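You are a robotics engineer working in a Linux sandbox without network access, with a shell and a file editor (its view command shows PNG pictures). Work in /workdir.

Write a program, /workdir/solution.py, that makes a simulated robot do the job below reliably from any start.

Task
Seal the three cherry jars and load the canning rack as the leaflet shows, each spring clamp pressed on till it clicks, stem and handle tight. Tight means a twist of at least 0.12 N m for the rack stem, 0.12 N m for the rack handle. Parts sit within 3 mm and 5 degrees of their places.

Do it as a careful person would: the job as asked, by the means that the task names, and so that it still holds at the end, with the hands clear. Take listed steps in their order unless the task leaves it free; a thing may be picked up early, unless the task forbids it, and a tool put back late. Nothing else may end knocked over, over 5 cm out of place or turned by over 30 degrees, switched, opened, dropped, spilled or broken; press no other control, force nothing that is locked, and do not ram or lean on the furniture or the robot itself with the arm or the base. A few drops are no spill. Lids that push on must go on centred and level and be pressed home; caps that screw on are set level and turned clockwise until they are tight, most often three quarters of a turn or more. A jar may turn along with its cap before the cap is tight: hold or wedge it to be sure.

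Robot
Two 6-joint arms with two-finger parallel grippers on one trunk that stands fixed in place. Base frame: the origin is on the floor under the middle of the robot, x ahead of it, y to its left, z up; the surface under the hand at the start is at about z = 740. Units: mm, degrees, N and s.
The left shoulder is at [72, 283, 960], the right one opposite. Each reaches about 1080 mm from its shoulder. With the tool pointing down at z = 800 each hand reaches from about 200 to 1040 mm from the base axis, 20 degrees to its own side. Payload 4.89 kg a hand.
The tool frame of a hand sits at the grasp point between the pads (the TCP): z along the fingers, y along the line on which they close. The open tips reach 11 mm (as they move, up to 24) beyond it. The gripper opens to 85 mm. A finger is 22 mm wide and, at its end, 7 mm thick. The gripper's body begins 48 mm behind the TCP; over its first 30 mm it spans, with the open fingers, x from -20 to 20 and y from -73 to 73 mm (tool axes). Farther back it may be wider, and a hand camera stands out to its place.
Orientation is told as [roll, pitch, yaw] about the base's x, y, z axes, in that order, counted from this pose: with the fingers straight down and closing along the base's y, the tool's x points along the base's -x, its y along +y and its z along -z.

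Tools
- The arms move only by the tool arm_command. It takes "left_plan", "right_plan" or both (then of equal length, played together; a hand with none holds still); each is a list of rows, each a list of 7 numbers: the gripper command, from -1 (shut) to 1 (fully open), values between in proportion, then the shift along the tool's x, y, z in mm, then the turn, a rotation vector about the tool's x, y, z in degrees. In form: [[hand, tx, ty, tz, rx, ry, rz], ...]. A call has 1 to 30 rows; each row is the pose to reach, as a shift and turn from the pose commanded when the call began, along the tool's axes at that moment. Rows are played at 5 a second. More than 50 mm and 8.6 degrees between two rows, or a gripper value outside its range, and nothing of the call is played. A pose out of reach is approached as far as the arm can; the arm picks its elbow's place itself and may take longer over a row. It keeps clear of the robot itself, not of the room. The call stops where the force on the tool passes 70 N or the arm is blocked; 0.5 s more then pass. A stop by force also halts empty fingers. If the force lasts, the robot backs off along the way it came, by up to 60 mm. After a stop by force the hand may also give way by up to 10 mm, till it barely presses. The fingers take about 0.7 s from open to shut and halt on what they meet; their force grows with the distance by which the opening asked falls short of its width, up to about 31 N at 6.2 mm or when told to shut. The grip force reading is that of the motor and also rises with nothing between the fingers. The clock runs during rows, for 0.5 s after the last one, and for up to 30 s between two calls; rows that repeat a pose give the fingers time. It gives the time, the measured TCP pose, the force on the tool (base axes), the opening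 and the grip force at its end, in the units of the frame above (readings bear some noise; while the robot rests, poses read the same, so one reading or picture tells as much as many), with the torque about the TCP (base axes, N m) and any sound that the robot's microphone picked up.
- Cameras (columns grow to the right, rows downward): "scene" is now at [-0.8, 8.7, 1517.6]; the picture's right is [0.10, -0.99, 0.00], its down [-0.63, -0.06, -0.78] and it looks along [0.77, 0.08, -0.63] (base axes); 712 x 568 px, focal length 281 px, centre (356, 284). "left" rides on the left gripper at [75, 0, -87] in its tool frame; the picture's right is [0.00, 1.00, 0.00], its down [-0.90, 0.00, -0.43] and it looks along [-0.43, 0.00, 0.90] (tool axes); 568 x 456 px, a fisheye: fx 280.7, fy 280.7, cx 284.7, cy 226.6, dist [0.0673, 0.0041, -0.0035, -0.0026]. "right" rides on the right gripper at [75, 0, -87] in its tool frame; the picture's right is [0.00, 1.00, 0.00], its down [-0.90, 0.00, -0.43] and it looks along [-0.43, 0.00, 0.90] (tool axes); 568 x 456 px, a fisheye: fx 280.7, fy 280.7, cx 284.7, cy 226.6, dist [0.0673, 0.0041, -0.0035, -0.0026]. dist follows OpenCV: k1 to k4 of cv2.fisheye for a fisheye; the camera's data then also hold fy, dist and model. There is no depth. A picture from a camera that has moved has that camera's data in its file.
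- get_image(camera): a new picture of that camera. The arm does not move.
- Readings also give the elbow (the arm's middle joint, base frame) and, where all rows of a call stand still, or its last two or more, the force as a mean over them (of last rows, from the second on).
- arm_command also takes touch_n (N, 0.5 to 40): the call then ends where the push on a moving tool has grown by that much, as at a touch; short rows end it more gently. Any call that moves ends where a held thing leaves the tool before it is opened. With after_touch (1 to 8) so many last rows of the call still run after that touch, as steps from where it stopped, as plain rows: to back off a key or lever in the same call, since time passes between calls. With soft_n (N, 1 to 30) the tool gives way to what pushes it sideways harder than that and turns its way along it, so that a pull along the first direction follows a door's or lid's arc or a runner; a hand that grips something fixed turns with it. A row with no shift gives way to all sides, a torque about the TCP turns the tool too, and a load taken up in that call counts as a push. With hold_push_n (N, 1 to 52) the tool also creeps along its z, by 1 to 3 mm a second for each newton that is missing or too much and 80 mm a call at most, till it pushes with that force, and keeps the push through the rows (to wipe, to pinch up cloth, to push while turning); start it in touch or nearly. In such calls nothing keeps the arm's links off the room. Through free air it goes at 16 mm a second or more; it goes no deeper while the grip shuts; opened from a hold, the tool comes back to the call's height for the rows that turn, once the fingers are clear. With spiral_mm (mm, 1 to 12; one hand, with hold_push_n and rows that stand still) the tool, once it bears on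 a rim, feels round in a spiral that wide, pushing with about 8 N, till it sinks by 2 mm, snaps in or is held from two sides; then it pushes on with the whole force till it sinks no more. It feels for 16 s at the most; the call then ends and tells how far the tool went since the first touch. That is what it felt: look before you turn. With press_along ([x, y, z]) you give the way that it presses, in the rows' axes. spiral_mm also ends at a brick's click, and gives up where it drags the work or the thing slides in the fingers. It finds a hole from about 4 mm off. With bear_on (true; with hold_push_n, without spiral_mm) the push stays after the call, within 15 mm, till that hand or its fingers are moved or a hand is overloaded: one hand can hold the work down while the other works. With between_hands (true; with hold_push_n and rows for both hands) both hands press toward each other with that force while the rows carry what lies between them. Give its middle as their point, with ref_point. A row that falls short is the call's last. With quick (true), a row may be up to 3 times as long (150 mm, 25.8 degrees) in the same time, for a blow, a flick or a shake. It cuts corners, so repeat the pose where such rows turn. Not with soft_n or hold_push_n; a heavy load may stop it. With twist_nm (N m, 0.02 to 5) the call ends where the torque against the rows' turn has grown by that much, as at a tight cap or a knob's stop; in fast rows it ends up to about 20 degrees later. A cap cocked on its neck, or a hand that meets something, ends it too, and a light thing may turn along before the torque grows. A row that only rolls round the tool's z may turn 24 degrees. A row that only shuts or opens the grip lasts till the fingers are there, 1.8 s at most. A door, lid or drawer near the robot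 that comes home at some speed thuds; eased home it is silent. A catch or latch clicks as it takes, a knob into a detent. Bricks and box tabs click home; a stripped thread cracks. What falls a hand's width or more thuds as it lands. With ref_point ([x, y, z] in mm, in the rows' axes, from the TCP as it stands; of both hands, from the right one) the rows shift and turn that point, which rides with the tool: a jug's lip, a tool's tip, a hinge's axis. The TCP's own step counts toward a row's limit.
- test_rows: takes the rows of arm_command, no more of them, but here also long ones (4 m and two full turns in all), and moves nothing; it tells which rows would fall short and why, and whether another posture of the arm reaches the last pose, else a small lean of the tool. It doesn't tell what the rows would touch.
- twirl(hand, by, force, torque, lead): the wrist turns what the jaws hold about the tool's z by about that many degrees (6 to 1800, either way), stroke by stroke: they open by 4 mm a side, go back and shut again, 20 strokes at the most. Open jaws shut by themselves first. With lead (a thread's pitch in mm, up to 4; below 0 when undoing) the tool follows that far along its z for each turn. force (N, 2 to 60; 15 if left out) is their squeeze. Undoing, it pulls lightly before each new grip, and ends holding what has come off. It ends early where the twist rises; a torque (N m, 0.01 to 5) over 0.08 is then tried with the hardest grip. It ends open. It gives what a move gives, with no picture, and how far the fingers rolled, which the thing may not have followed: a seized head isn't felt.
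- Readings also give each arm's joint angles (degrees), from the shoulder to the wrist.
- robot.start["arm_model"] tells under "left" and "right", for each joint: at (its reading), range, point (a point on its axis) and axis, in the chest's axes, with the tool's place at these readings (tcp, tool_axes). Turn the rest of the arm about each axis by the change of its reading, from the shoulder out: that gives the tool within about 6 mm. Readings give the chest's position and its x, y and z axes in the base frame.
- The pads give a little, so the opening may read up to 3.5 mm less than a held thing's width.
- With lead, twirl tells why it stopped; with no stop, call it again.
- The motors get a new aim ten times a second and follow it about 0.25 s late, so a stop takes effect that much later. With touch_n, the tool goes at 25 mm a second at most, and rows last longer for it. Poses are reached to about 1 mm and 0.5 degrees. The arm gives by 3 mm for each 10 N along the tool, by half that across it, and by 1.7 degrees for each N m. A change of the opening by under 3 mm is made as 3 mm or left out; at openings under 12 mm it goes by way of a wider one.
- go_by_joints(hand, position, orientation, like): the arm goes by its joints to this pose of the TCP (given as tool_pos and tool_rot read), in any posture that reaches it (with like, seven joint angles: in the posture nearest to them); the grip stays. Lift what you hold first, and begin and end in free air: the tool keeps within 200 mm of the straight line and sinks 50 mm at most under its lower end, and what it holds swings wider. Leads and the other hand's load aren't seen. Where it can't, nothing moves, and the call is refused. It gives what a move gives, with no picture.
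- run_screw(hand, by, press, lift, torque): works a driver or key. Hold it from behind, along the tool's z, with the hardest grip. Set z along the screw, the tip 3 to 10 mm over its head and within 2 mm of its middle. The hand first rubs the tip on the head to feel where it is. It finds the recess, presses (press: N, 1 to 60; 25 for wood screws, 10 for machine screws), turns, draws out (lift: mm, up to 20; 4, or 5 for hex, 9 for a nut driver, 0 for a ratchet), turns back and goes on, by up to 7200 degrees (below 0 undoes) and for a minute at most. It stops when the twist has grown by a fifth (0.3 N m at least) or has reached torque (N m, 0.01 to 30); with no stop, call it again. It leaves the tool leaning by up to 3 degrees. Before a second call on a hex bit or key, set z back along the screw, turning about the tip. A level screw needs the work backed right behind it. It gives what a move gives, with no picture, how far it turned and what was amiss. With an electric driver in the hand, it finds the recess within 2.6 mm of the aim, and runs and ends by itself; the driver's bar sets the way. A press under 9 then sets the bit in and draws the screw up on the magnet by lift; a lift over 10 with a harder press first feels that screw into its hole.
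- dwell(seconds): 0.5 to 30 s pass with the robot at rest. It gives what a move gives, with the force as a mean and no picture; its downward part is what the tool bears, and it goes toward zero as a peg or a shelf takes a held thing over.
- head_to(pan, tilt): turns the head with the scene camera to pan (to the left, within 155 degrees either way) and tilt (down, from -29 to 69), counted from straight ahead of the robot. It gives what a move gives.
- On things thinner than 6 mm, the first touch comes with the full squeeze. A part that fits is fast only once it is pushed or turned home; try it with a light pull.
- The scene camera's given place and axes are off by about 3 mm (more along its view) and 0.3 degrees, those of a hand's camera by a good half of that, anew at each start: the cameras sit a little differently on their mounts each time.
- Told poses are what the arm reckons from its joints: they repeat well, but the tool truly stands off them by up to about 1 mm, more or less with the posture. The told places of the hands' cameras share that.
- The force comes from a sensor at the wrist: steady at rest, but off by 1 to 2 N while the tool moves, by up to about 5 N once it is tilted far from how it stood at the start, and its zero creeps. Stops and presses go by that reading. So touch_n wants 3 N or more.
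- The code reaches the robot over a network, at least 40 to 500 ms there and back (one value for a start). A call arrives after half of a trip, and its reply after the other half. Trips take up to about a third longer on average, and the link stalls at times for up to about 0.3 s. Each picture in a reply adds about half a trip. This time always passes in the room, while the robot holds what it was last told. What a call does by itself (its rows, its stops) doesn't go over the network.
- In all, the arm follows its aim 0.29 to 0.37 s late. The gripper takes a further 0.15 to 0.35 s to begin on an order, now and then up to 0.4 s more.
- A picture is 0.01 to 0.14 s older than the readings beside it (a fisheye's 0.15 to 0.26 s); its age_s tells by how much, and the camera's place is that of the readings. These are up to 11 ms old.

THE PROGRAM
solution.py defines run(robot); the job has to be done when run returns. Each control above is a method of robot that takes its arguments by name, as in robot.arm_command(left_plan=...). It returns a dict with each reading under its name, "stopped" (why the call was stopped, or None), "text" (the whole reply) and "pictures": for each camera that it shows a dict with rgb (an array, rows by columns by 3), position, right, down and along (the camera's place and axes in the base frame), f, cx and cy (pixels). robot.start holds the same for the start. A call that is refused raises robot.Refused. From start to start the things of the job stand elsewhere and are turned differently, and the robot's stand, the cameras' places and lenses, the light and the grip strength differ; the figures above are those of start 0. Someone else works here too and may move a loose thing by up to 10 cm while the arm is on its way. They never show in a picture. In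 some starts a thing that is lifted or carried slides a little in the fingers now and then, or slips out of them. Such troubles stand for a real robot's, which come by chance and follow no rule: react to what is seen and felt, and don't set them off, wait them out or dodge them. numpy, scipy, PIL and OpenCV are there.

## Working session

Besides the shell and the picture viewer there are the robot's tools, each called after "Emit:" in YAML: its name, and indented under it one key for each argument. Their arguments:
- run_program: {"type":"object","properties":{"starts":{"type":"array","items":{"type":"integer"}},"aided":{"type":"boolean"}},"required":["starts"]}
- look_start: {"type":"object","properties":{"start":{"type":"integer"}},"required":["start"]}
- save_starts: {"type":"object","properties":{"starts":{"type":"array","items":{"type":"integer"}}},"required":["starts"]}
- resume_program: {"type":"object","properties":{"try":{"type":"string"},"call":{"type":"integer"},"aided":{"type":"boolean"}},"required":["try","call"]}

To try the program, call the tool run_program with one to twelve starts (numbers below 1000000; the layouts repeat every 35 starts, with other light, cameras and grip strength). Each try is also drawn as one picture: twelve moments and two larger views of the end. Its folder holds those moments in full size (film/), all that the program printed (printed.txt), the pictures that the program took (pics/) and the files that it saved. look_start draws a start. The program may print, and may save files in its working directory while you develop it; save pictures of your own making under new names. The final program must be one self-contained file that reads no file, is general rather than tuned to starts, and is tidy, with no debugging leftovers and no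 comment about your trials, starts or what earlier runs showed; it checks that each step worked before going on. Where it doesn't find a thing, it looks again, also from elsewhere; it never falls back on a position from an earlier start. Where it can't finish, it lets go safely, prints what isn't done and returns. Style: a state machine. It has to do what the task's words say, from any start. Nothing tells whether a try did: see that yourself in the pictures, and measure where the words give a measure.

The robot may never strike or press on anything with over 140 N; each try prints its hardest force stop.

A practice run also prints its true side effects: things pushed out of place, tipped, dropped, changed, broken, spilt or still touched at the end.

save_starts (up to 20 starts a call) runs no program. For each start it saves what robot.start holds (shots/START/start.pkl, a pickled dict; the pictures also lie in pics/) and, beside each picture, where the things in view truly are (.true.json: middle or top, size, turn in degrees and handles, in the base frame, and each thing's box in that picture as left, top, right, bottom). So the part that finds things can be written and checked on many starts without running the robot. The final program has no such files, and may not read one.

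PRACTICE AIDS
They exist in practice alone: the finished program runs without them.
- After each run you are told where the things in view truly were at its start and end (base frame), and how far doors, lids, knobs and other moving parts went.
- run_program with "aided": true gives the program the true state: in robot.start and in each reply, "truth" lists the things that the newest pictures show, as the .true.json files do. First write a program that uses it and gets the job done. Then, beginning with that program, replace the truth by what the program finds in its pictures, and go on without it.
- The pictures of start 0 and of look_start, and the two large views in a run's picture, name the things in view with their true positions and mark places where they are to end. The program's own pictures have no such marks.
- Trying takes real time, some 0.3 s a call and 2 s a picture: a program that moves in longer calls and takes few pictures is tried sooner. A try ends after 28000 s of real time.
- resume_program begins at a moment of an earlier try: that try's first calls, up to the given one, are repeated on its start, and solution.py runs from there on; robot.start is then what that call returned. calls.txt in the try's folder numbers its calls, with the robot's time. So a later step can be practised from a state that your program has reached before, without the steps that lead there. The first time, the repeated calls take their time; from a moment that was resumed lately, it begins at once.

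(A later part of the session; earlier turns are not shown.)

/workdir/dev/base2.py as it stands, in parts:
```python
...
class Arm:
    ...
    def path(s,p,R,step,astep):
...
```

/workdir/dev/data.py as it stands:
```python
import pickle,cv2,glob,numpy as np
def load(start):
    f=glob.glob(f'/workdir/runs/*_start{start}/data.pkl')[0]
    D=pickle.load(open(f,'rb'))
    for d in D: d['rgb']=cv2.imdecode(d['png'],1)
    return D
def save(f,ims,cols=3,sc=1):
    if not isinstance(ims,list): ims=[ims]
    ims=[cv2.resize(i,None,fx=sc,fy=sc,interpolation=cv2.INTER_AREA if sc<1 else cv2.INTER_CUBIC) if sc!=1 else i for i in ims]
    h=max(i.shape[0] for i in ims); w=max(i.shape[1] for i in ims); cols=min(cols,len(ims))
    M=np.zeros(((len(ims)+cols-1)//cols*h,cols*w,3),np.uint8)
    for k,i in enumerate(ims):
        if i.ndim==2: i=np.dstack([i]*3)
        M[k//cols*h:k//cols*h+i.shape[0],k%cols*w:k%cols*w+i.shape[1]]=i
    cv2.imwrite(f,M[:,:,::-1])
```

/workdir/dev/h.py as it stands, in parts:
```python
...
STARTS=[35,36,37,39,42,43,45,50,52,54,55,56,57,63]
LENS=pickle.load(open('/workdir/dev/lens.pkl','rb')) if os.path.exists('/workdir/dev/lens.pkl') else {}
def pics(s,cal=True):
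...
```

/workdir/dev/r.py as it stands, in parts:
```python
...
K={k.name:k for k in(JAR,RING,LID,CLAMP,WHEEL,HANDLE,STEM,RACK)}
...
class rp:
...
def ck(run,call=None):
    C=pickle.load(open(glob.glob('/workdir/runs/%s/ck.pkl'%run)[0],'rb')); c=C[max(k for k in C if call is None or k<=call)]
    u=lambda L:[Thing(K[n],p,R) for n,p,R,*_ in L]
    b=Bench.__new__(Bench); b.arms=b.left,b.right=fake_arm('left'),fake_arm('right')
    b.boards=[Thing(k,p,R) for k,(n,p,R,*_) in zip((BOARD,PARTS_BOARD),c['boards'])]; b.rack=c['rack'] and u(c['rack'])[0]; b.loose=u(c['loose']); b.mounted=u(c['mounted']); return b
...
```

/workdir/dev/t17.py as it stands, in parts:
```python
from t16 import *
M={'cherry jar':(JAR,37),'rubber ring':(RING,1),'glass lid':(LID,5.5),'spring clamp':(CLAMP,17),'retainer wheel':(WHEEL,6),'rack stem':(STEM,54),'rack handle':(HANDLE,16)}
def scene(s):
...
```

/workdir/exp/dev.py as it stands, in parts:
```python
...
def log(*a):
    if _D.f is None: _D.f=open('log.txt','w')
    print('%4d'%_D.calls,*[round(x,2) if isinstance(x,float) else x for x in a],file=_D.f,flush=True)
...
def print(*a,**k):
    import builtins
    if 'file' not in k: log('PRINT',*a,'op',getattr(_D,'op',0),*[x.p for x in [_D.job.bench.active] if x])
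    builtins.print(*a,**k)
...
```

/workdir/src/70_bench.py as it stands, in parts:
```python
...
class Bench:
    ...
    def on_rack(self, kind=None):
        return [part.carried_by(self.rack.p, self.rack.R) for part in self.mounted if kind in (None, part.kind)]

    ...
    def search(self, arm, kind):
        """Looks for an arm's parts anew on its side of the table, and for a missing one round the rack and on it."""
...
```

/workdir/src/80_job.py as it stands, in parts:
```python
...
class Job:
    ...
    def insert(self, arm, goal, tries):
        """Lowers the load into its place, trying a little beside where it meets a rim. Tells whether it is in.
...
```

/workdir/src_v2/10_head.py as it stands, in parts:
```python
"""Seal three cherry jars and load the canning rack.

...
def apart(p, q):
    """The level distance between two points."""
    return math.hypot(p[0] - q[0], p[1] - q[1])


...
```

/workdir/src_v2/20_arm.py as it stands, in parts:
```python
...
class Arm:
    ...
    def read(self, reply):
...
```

```bash
cd /workdir && cat > /tmp/a.py <<'E'
import sys,re; sys.path.insert(0,'/workdir/dev')
exec(open('/workdir/dev/r.py').read())
N={'jar':'cherry jar','ring':'rubber ring','lid':'glass lid','clamp':'spring clamp','wheel':'retainer wheel','handle':'rack handle','stem':'rack stem'}
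for s in (83,85,88,89):
    run='027_start%d'%s; D=rp(run); L=open('/workdir/runs/%s/log.txt'%run).read().split('\n')
    for i,l in enumerate(L):
        if 'DROP' in l or 'slipped' in l:
            c=int(l.split()[0]); kind=l.split()[2] if 'DROP' in l else re.search('the (\w+) slipped',l).group(1)
            if kind=='rack': continue
            b=ck(run,c); T={}
            for d in [d for d in D.D if d['call']>c][:17]:
                for t in d['truth']:
                    if t['name']==N[kind] and apart(t['centre'],b.rack.p)<200: T[tuple(np.round(np.array(t['centre'])/6))]=t
            odd=[t for t in T.values() if not any(np.linalg.norm(m.middle-t['centre'])<10 for m in b.on_rack(K[kind]))]
            nxt=[re.sub(r'PRINT While [a-z ]*: ','! ',x)[5:60] for x in L[i+2:i+60] if re.search('PRINT|on rack|FAKE|confirm|GRASP',x)]
            k=next((j for j,x in enumerate(nxt) if 'FAKE' in x or 'confirm' in x),5)
            print(s,c,kind,[('r%.0f z%.0f t%d'%(apart(t['centre'],b.rack.p),t['centre'][2],t['tilt'])) for t in odd],'|',' ; '.join(dict.fromkeys(x.split(' op ')[0][:44] for x in nxt[:k+1]))[:230])
E
python3 /tmp/a.py
```

```text
83 108 stem ['r21 z801 t0'] | on rack #48-54 stem stem [581.4 106.2 748. ] ; GRASP stem hold 0 lean 0 cost 8 roll 46 ;  confirm #60 stem seated 0.76 [-0.3  0.  -0.
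83 376 ring ['r61 z755 t166'] | on rack #92-98 ring ring [633.9 158.8 753.7] ; GRASP ring hold 0 lean 0 cost 43 roll 125 ;  confirm #104 ring seated 0.77 [-0.2  0.3 -0
83 605 lid ['r74 z752 t180'] | ! there is no room to take the lid. ; FAKE lid
83 727 clamp ['r16 z754 t90'] | on rack #178-184 clamp None ; GRASP clamp hold 1 lean 45 cost 34 roll -7 ; GRASP clamp hold 0 lean 0 cost 8 roll 81 ;  confirm #192 clamp seated 0.73 [-0.  -1.3  
83 1171 wheel ['r109 z751 t5', 'r45 z882 t0', 'r1 z884 t0', 'r1 z844 t0'] | GRASP wheel hold 0 lean 6 cost 11 roll 83 ; GRASP wheel hold 0 lean 0 cost 8 roll 86 ;  confirm #325 wheel seated 0.68 [ 0.8 -0.5 -
83 1315 handle ['r32 z853 t52'] | on rack #355-361 handle handle [624.7 108.5  ; GRASP handle hold 0 lean 0 cost 8 roll 34 ; GRASP handle hold 0 lean 0 cost 8 roll 41 ;  confirm #374 handle seated 0.54 [ 0.1 -0.1 
85 108 stem ['r34 z800 t27'] | on rack #48-54 stem stem [545.3 168.1 751.5] ; GRASP stem hold 0 lean 0 cost 8 roll 98 ;  confirm #60 stem seated 0.40 [-0.1  0.3  0.
85 402 jar ['r55 z784 t0'] | ! dropped jar. ; on rack #116-122 jar jar [608.5 158.7 746.3] ; GRASP jar hold 0 lean 0 cost 8 roll -8 ; GRASP jar hold 0 lean 0 cost 8 roll 6 ;  confirm #130 jar seated 0.57 [ 0.6  0.2 -0.
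85 675 ring ['r109 z745 t170', 'r5 z859 t170', 'r58 z840 t172', 'r59 z814 t180'] | GRASP ring hold 0 lean 0 cost 32 roll 65 ;  confirm #185 ring seated 0.75 [ 0.4 -0.2 -0
85 766 lid ['r110 z750 t170', 'r44 z881 t180', 'r54 z845 t180', 'r54 z826 t180'] | GRASP lid hold 0 lean 6 cost 11 roll 39 ; GRASP lid hold 0 lean 0 cost 8 roll 36 ;  confirm #208 lid seated 0.58 [-0.7 -0.4  1.
85 1094 clamp ['r59 z761 t114'] | GRASP clamp hold 3 lean 0 cost 20 roll -49 ; GRASP clamp hold 0 lean 0 cost 8 roll -32 ; ! the fingers did not close on the clamp. ; on rack #285-291 clamp None ; GRASP clamp hold 1 lean 55 cost 39 roll 22 ; GRASP clamp hold 0 lea
85 1685 wheel ['r34 z837 t14'] | on rack #459-465 wheel None ; on rack #476-482 wheel None ; ! no wheel is to be found. ; on rack #493-499 wheel None ; on rack #510-516 wheel None ; FAKE wheel
85 1877 handle [] | GRASP handle hold 0 lean 20 cost 18 roll -3 ; GRASP handle hold 0 lean 0 cost 8 roll 2 ;  confirm #554 handle seated 0.53 [ 0.   0.1 
88 110 stem ['r70 z769 t86'] | on rack #48-54 stem stem [570.7  53.  762.9] ; GRASP stem hold 0 lean 28 cost 89 roll 114 ;  confirm #67 stem seated 0.35 [-0.   0.3  0.
88 422 ring ['r122 z741 t180', 'r4 z857 t179', 'r57 z841 t179', 'r58 z814 t180'] | GRASP ring hold 0 lean 0 cost 26 roll -70 ;  confirm #104 ring seated 0.74 [ 0.4  0.2 -1
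88 677 lid ['r124 z745 t0', 'r47 z883 t1', 'r191 z745 t180'] | GRASP lid hold 0 lean 0 cost 8 roll 92 ; ! dropped lid. ; ! no lid is to be found. ; FAKE lid
88 715 lid ['r191 z745 t180'] | ! no lid is to be found. ; FAKE lid
88 783 clamp ['r92 z753 t82'] | GRASP clamp hold 1 lean 45 cost 34 roll 103 ; GRASP clamp hold 0 lean 0 cost 8 roll -17 ;  confirm #231 clamp seated 0.74 [ 0.1 -0.5 -
88 1044 clamp ['r19 z785 t88'] | ! the clamp is no longer where it was. ; FAKE clamp
88 1484 wheel ['r34 z844 t1'] | on rack #401-407 wheel wheel [621.8  68.5 83 ; GRASP wheel hold 0 lean 0 cost 8 roll -13 ;  confirm #413 wheel seated 0.68 [ 0.3  0.8 -
88 1574 handle ['r37 z852 t49', 'r33 z844 t18'] | on rack #427-435 handle None ; on rack #446-454 handle handle [607.8  80.   ; ! no handle is to be found. ; on rack #466-474 handle None ; on rack #485-493 handle None
89 522 ring ['r149 z741 t180', 'r5 z856 t179', 'r58 z840 t179', 'r59 z814 t180'] | GRASP ring hold 0 lean 0 cost 16 roll -53 ;  confirm #102 ring seated 0.75 [ 0.9  0.  -1
89 668 lid ['r84 z752 t180'] | GRASP lid hold 0 lean 6 cost 15 roll 75 ; ! the fingers did not close on the lid. ; GRASP lid hold 0 lean 6 cost 11 roll 18 ; FAKE lid
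89 780 clamp ['r196 z755 t119', 'r45 z894 t0'] | GRASP clamp hold 1 lean 0 cost 16 roll -62 ; GRASP clamp hold 1 lean 45 cost 34 roll -35 ; GRASP clamp hold 0 lean 0 cost 8 roll 36 ;  confirm #178 clamp seated 0.75 [ 0.  -0.5 -
89 966 clamp [] | GRASP clamp hold 0 lean 0 cost 8 roll 141 ; ! the fingers did not close on the clamp. ; GRASP clamp hold 0 lean 0 cost 8 roll 136 ; FAKE clamp
89 1186 wheel ['r41 z832 t11'] | on rack #289-295 wheel None ; on rack #306-312 wheel None ; ! no wheel is to be found. ; on rack #323-329 wheel None ; on rack #340-346 wheel None ; FAKE wheel
89 1419 handle ['r33 z837 t9'] | on rack #374-380 handle handle [619.1  33.   ; ! there is no room to take the handle. ; ! the handle is no longer where it was. ; PRINT Not done: setting the handle on, screw/tmp/a.py:8: SyntaxWarning: invalid escape sequence '\w'
  c=int(l.split()[0]); kind=l.split()[2] if 'DROP' in l else re.search('the (\w+) slipped',l).group(1)
```

```bash
cd /workdir && ls && wc -l src/*.py && cat mk.sh
```

```text
__pycache__
dev
exp
lg.sh
mk.sh
pics
runs
shots
solution.py
src
src_v1
src_v2
start0
tab.py
v
   84 src/10_head.py
  131 src/20_arm.py
  122 src/30_camera.py
  227 src/40_fit.py
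  119 src/45_parts.py
   82 src/50_rack.py
  303 src/55_find.py
  176 src/60_plan.py
  307 src/70_bench.py
  369 src/80_job.py
 1920 total
#!/bin/bash
# mk.sh [final | RUN CALL]
cd /workdir; if [ "$1" = final ]; then cat src/*.py > solution.py; else cat src/*.py exp/dev.py > solution.py; [ -n "$2" ] && sed -i "s/^RESUME=None/RESUME=('$1',$2)/" solution.py; fi; python3 -m py_compile solution.py
```

```bash
cd /workdir && cat src/10_head.py src/20_arm.py src/30_camera.py
```

```text
"""Seal three cherry jars and load the canning rack.

Lengths are in mm, angles in degrees, forces in N, all in the robot's base frame.
"""
import math
from collections import Counter
from dataclasses import dataclass, field, replace
from enum import Enum
from functools import lru_cache
from itertools import product

import cv2
import numpy as np
from scipy import ndimage
from scipy.optimize import least_squares, linprog
from scipy.spatial.transform import Rotation

# --------------------------------------------------------------------------- geometry

X, Y, Z = np.eye(3)
FINGERS_DOWN = np.diag([-1.0, 1.0, -1.0])


def vec(*values):
    return np.array(values, float)


def unit(v):
    return v / (np.linalg.norm(v, axis=-1, keepdims=True) + 1e-12)


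def heading(angle):
    """The level unit vector at this angle from the base's x."""
    return vec(math.cos(math.radians(angle)), math.sin(math.radians(angle)), 0)


def bearing(v):
    return math.degrees(math.atan2(v[1], v[0]))


def wrap(angle, period=360):
    return (angle + period / 2) % period - period / 2


def at_height(p, z):
    return vec(p[0], p[1], z)


def apart(p, q):
    """The level distance between two points."""
    return math.hypot(p[0] - q[0], p[1] - q[1])


def turn(axis, angle):
    return Rotation.from_rotvec(np.asarray(axis, float) * angle, degrees=True).as_matrix()


def turn_vector(R):
    return Rotation.from_matrix(R).as_rotvec(degrees=True)


def angle_between(a, b):
    return math.degrees(math.acos(np.clip(unit(a) @ unit(b), -1, 1)))


def angle_apart(R, Q):
    """The angle of the rotation between two orientations."""
    return math.degrees(math.acos(np.clip((np.sum(R * Q) - 1) / 2, -1, 1)))


def swing(a, b):
    """The shortest rotation that takes direction a to direction b."""
    return turn(unit(np.cross(a, b)), angle_between(a, b))


def tool_axes(yaw, lean=0.0, toward=0.0):
    """Fingers down at this yaw, then leant so that they point toward that bearing."""
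    return turn(heading(toward - 90), lean) @ turn(Z, yaw) @ FINGERS_DOWN


class Failed(Exception):
    """A step did not work out; the state machine decides what to try next."""


# --------------------------------------------------------------------------- arms

CAMERA_ON_TOOL = vec(75, 0, -87)
ROLL_LIMIT = 172
OPEN = 85
STILL = np.zeros(3), np.zeros(3)


def tip_reach(opening):
    """How far the fingertips reach beyond the TCP."""
    return float(np.interp(opening, [0, 22, 40, 60, 75, 85], [24.3, 24, 22.3, 18.8, 14.6, 11]))


class Arm:
    """One arm: its kinematics, straight moves, gripper and camera."""

    def __init__(self, robot, side):
        self.robot, self.side = robot, side
        self.sign = 1 if side == 'left' else -1
        self.base = vec(60, 420 * self.sign, 960)
        self.lens = np.zeros(6)
        self.load = self.hold = None     # what the hand holds, in the tool's frame, and by which hold
        self.width, self.clicks = OPEN, 0
        self.read(robot.start)

    def read(self, reply):
        def value(name):
            return np.array(reply[f'{self.side}_{name}'], float)
        self.p = value('tool_pos')
        self.R = Rotation.from_euler('xyz', value('tool_rot'), degrees=True).as_matrix() @ FINGERS_DOWN
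        self.force, self.moment = value('contact_force'), value('moment')
        self.opening, self.squeeze = float(value('opening')), float(value('finger_force'))
        self.stopped = reply.get('stopped') or ''
        self.clicks += 'snap' in reply.get('text', '').partition('heard')[2]

    def wrist(self, p, along):
        """The first wrist joint's place, the arm's span to it, and the axis of the second."""
        centre = p - 242 * along - self.base
        azimuth = bearing(centre) + self.sign * math.degrees(math.asin(min(1, 134 / math.hypot(*centre[:2]))))
        axis = unit(np.cross(along, heading(azimuth + 90)))
        joint = centre - 100 * axis
        return joint + self.base, math.hypot(joint @ heading(azimuth), joint[2]), axis

    def roll(self, p, R):
        axis = self.wrist(p, R[:, 2])[2]
        return math.degrees(math.atan2(axis @ R[:, 1], -axis @ R[:, 0]))

    def with_roll(self, p, along, roll):
        axis = self.wrist(p, along)[2]
        return np.column_stack([-axis, np.cross(axis, along), along]) @ turn(Z, roll)

    def reaches(self, p, R, spare=0.0):
        joint, span, _ = self.wrist(p, R[:, 2])
        return (260 < span < 808 - spare and joint[2] > TABLE + 100
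                and abs(self.roll(p, R)) < ROLL_LIMIT - spare / 4)

    def play(self, poses, **options):
        """Plays rows given as (shift, turn vector) in the tool's axes."""
        grip = float(np.clip(self.width / 42.5 - 1, -1, 1))
        rows = [[grip, *map(float, shift), *map(float, spin)] for shift, spin in poses]
        self.read(self.robot.arm_command(**{f'{self.side}_plan': rows}, **options))
        if self.load and 'left the tool' in self.stopped:
            name, self.load = self.load.kind.name, None
            raise Failed(f'the {name} slipped out of the fingers')

    def line(self, start, end, step):
        """Poses along the straight line between two poses, on which the wrist rolls within its range."""
        rolls = self.roll(*start), self.roll(*end)
        tilt = turn_vector(swing(start[1][:, 2], end[1][:, 2]))
        count = max(1, math.ceil(np.linalg.norm(end[0] - start[0]) / step))
        while True:
            poses = [start]
            for t in np.arange(1, count + 1) / count:
                q = start[0] + t * (end[0] - start[0])
                poses.append((q, self.with_roll(q, turn(tilt, t) @ start[1][:, 2], np.interp(t, [0, 1], rolls))))
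            widest = max(angle_apart(a[1], b[1]) for a, b in zip(poses, poses[1:]))
            if widest < 8.3:
                return poses[1:]
            count = math.ceil(count * widest / 8.2)

    def glide(self, p, R=None, step=45, rest=0, **options):
        """Goes straight to a pose. Returns False if a stop ended the move."""
        R = self.R if R is None else R
        for _ in range(8):
            poses = self.line((self.p, self.R), (p, R), step)
            last = len(poses) <= 20
            poses = poses[:20] + [poses[-1]] * (rest if last else 0)
            self.play([(self.R.T @ (q - self.p), turn_vector(self.R.T @ Q)) for q, Q in poses], **options)
            if self.stopped:
                return False
            if np.linalg.norm(poses[-1][0] - self.p) > 25:
                break
            if last:
                return True
        raise Failed(f'the {self.side} arm does not reach {np.round(p)}')

    def move(self, p, R=None, **options):
        """Goes straight to a pose through free air."""
        if not self.glide(p, R, **options):
            raise Failed(f'the {self.side} arm was stopped: {self.stopped}')

    def line_up(self, p, R, tolerance=0.35):
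        """Nudges the tool until it stands right over a point, as the joints stick a little."""
        for _ in range(10):
            if apart(self.p, p) < tolerance and angle_apart(self.R, R) < 0.7:
                break
            self.move(self.p + 0.7 * (p - self.p), R if angle_apart(self.R, R) > 0.5 else None)

    def feel_down(self, p, R, step=2.0, force=4.0):
        """Goes down to a pose, and tells whether a touch ended that."""
        return not self.glide(p, R, step, touch_n=force)

    def press(self, force):
        """Presses down, drawing back a little because the arm stretches under the load."""
        back = -0.08 * force * unit(at_height(self.p - self.base, 0)) @ self.R
        self.play([(share * back, np.zeros(3)) for share in np.minimum(np.arange(1, 13) / 5, 1)], hold_push_n=force)

    def jaws(self, width):
        self.width = width
        if width > 0:
            self.load = None
        self.play([STILL] * 2)

    def picture(self):
        return Picture(self.robot.get_image(camera=self.side)['pictures'][self.side], self)

    @property
    def held(self):
        return self.load.carried_by(self.p, self.R)


# --------------------------------------------------------------------------- pictures

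TABLE = 740.0
BOARD_TOP = TABLE + 8


def box(xs, ys, zs):
    return np.array([(x, y, z) for x in xs for y in ys for z in zs], float)


def finger_shapes(opening):
    """The corners of the pads and links of both fingers, in the tool's frame."""
    tip, face = tip_reach(opening), opening / 2
    pad = box((-11, 11), (face, face + 8), (tip - 38, tip))
    links = np.vstack([box((-14, 14), (face - 1, face + 31), (tip - 58, tip - 35)), box((-20, 20), (8, 68), (-80,))])
    return [shape * (1, side, 1) for shape in (pad, links) for side in (1, -1)]


class Picture:
    """A picture of a hand's fisheye camera, with the part that the gripper leaves free."""

    def __init__(self, data, arm):
        self.arm, self.tool_p, self.tool_R = arm, arm.p, arm.R
        self.rgb = data['rgb']
        self.told_position = vec(*data['position'])
        self.told_axes = np.array([data['right'], data['down'], data['along']], float)
        self.focal = vec(data['f'], data.get('fy', data['f']))
        self.centre, self.distortion = vec(data['cx'], data['cy']), data['dist']
        self.mount(arm.lens)
        rows, columns = np.indices(self.rgb.shape[:2])
        free = ((np.hypot(columns - data['cx'], rows - data['cy']) < 305) & (rows < 380)).astype(np.uint8)
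        for shape in finger_shapes(arm.opening):
            corners = self.project(arm.p + shape @ arm.R.T)
            cv2.fillConvexPoly(free, cv2.convexHull(corners.astype(np.int32)), 0)
        self.free = cv2.erode(free, np.ones((9, 9)), borderType=cv2.BORDER_CONSTANT, borderValue=0)
        self.brightness = float(np.percentile(self.rgb.max(2)[self.free > 0], 70))

    def mount(self, lens):
        """Corrects the told camera pose by a shift and a turn in the camera's own axes."""
        self.position = self.told_position + lens[:3] @ self.told_axes
        self.axes = turn(lens[3:6], 1) @ self.told_axes

    def project(self, points):
        q = (points - self.position) @ self.axes.T
        radius = np.hypot(q[..., 0], q[..., 1]) + 1e-9
        theta = np.minimum(np.arctan2(radius, q[..., 2]), 1.5)
        k, t2 = self.distortion, theta * theta
        bent = theta * (1 + t2 * (k[0] + t2 * (k[1] + t2 * (k[2] + t2 * k[3]))))
        return self.centre + self.focal * q[..., :2] * (bent / radius)[..., None]

    def colours(self, pixels):
        """The colours at a two-dimensional array of pixel positions."""
        return cv2.remap(self.rgb.astype(np.float32), pixels.astype(np.float32), None, cv2.INTER_CUBIC).clip(0, 255)

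    def shows(self, pixels):
        columns = np.clip(np.rint(pixels[..., 0]), 0, self.free.shape[1] - 1).astype(int)
        rows = np.clip(np.rint(pixels[..., 1]), 0, self.free.shape[0] - 1).astype(int)
        return self.free[rows, columns] > 0


class Map:
    """A level grid onto which pictures are projected; its rows run along x, its columns along y."""

    def __init__(self, low, high, cell):
        self.low, self.cell = vec(*low[:2]), cell
        self.shape = tuple(np.ceil((vec(*high[:2]) - self.low) / cell).astype(int))
        self.xy = self.low + np.moveaxis(np.indices(self.shape), 0, -1) * cell

    def fuse(self, pictures, z, cue):
        """The mean of cue(top-down colours, picture) over the pictures, near and steep views counting most."""
        points = np.dstack([self.xy, np.full(self.shape, z)])
        total, weights = 0, np.full(self.shape + (1,), 0.02, np.float32)
        for picture in pictures:
            pixels = picture.project(points)
            sight = points - picture.position
            steepness = np.abs(sight[..., 2]) / np.linalg.norm(sight, axis=2)
            weight = (picture.shows(pixels) * steepness ** 6).astype(np.float32)[..., None]
            if weight.max() > 0.02:
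                total = total + weight * np.atleast_3d(cue(picture.colours(pixels), picture))
                weights += weight
        return (total / weights).astype(np.float32)

    def match(self, layers, template, yaws):
        """Slides a template over the layers. Returns the best score of each cell and its yaw.

        template(yaw) gives level offsets and, for each, the layer to read.
        """
        pad = math.ceil(max(np.abs(template(yaw)[0]).max() for yaw in yaws) / self.cell) + 1
        padded = [np.pad(layers[..., k], pad) for k in range(layers.shape[2])]
        best, best_yaw = np.full(self.shape, -1e9, np.float32), np.zeros(self.shape, np.float32)
        for yaw in yaws:
            offsets, channels = template(yaw)
            score = np.zeros(self.shape, np.float32)
            for (i, j), k in zip(np.rint(offsets[:, :2] / self.cell).astype(int) + pad, channels):
                score += padded[k][i:i + self.shape[0], j:j + self.shape[1]]
            score /= len(offsets)
            best_yaw[score > best] = yaw
            np.maximum(best, score, out=best)
        return best, best_yaw

    def peaks(self, score, spacing, floor, count):
        """The cells of the highest peaks that stand at least `spacing` apart."""
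        score, found = score.copy(), []
        while len(found) < count and score.max() > floor:
            cell = np.unravel_index(score.argmax(), score.shape)
            found.append(cell)
            score[np.linalg.norm(self.xy - self.xy[cell], axis=2) < spacing] = -1e9
        return found


def ramp(value, low, high):
    return np.clip((value - low) / (high - low), 0, 1)


def log_ratio(rgb, a, b):
    return np.log((rgb[..., a] + 8) / (rgb[..., b] + 8))


def blur(image, sigma):
    return cv2.GaussianBlur(image, (0, 0), sigma)
```

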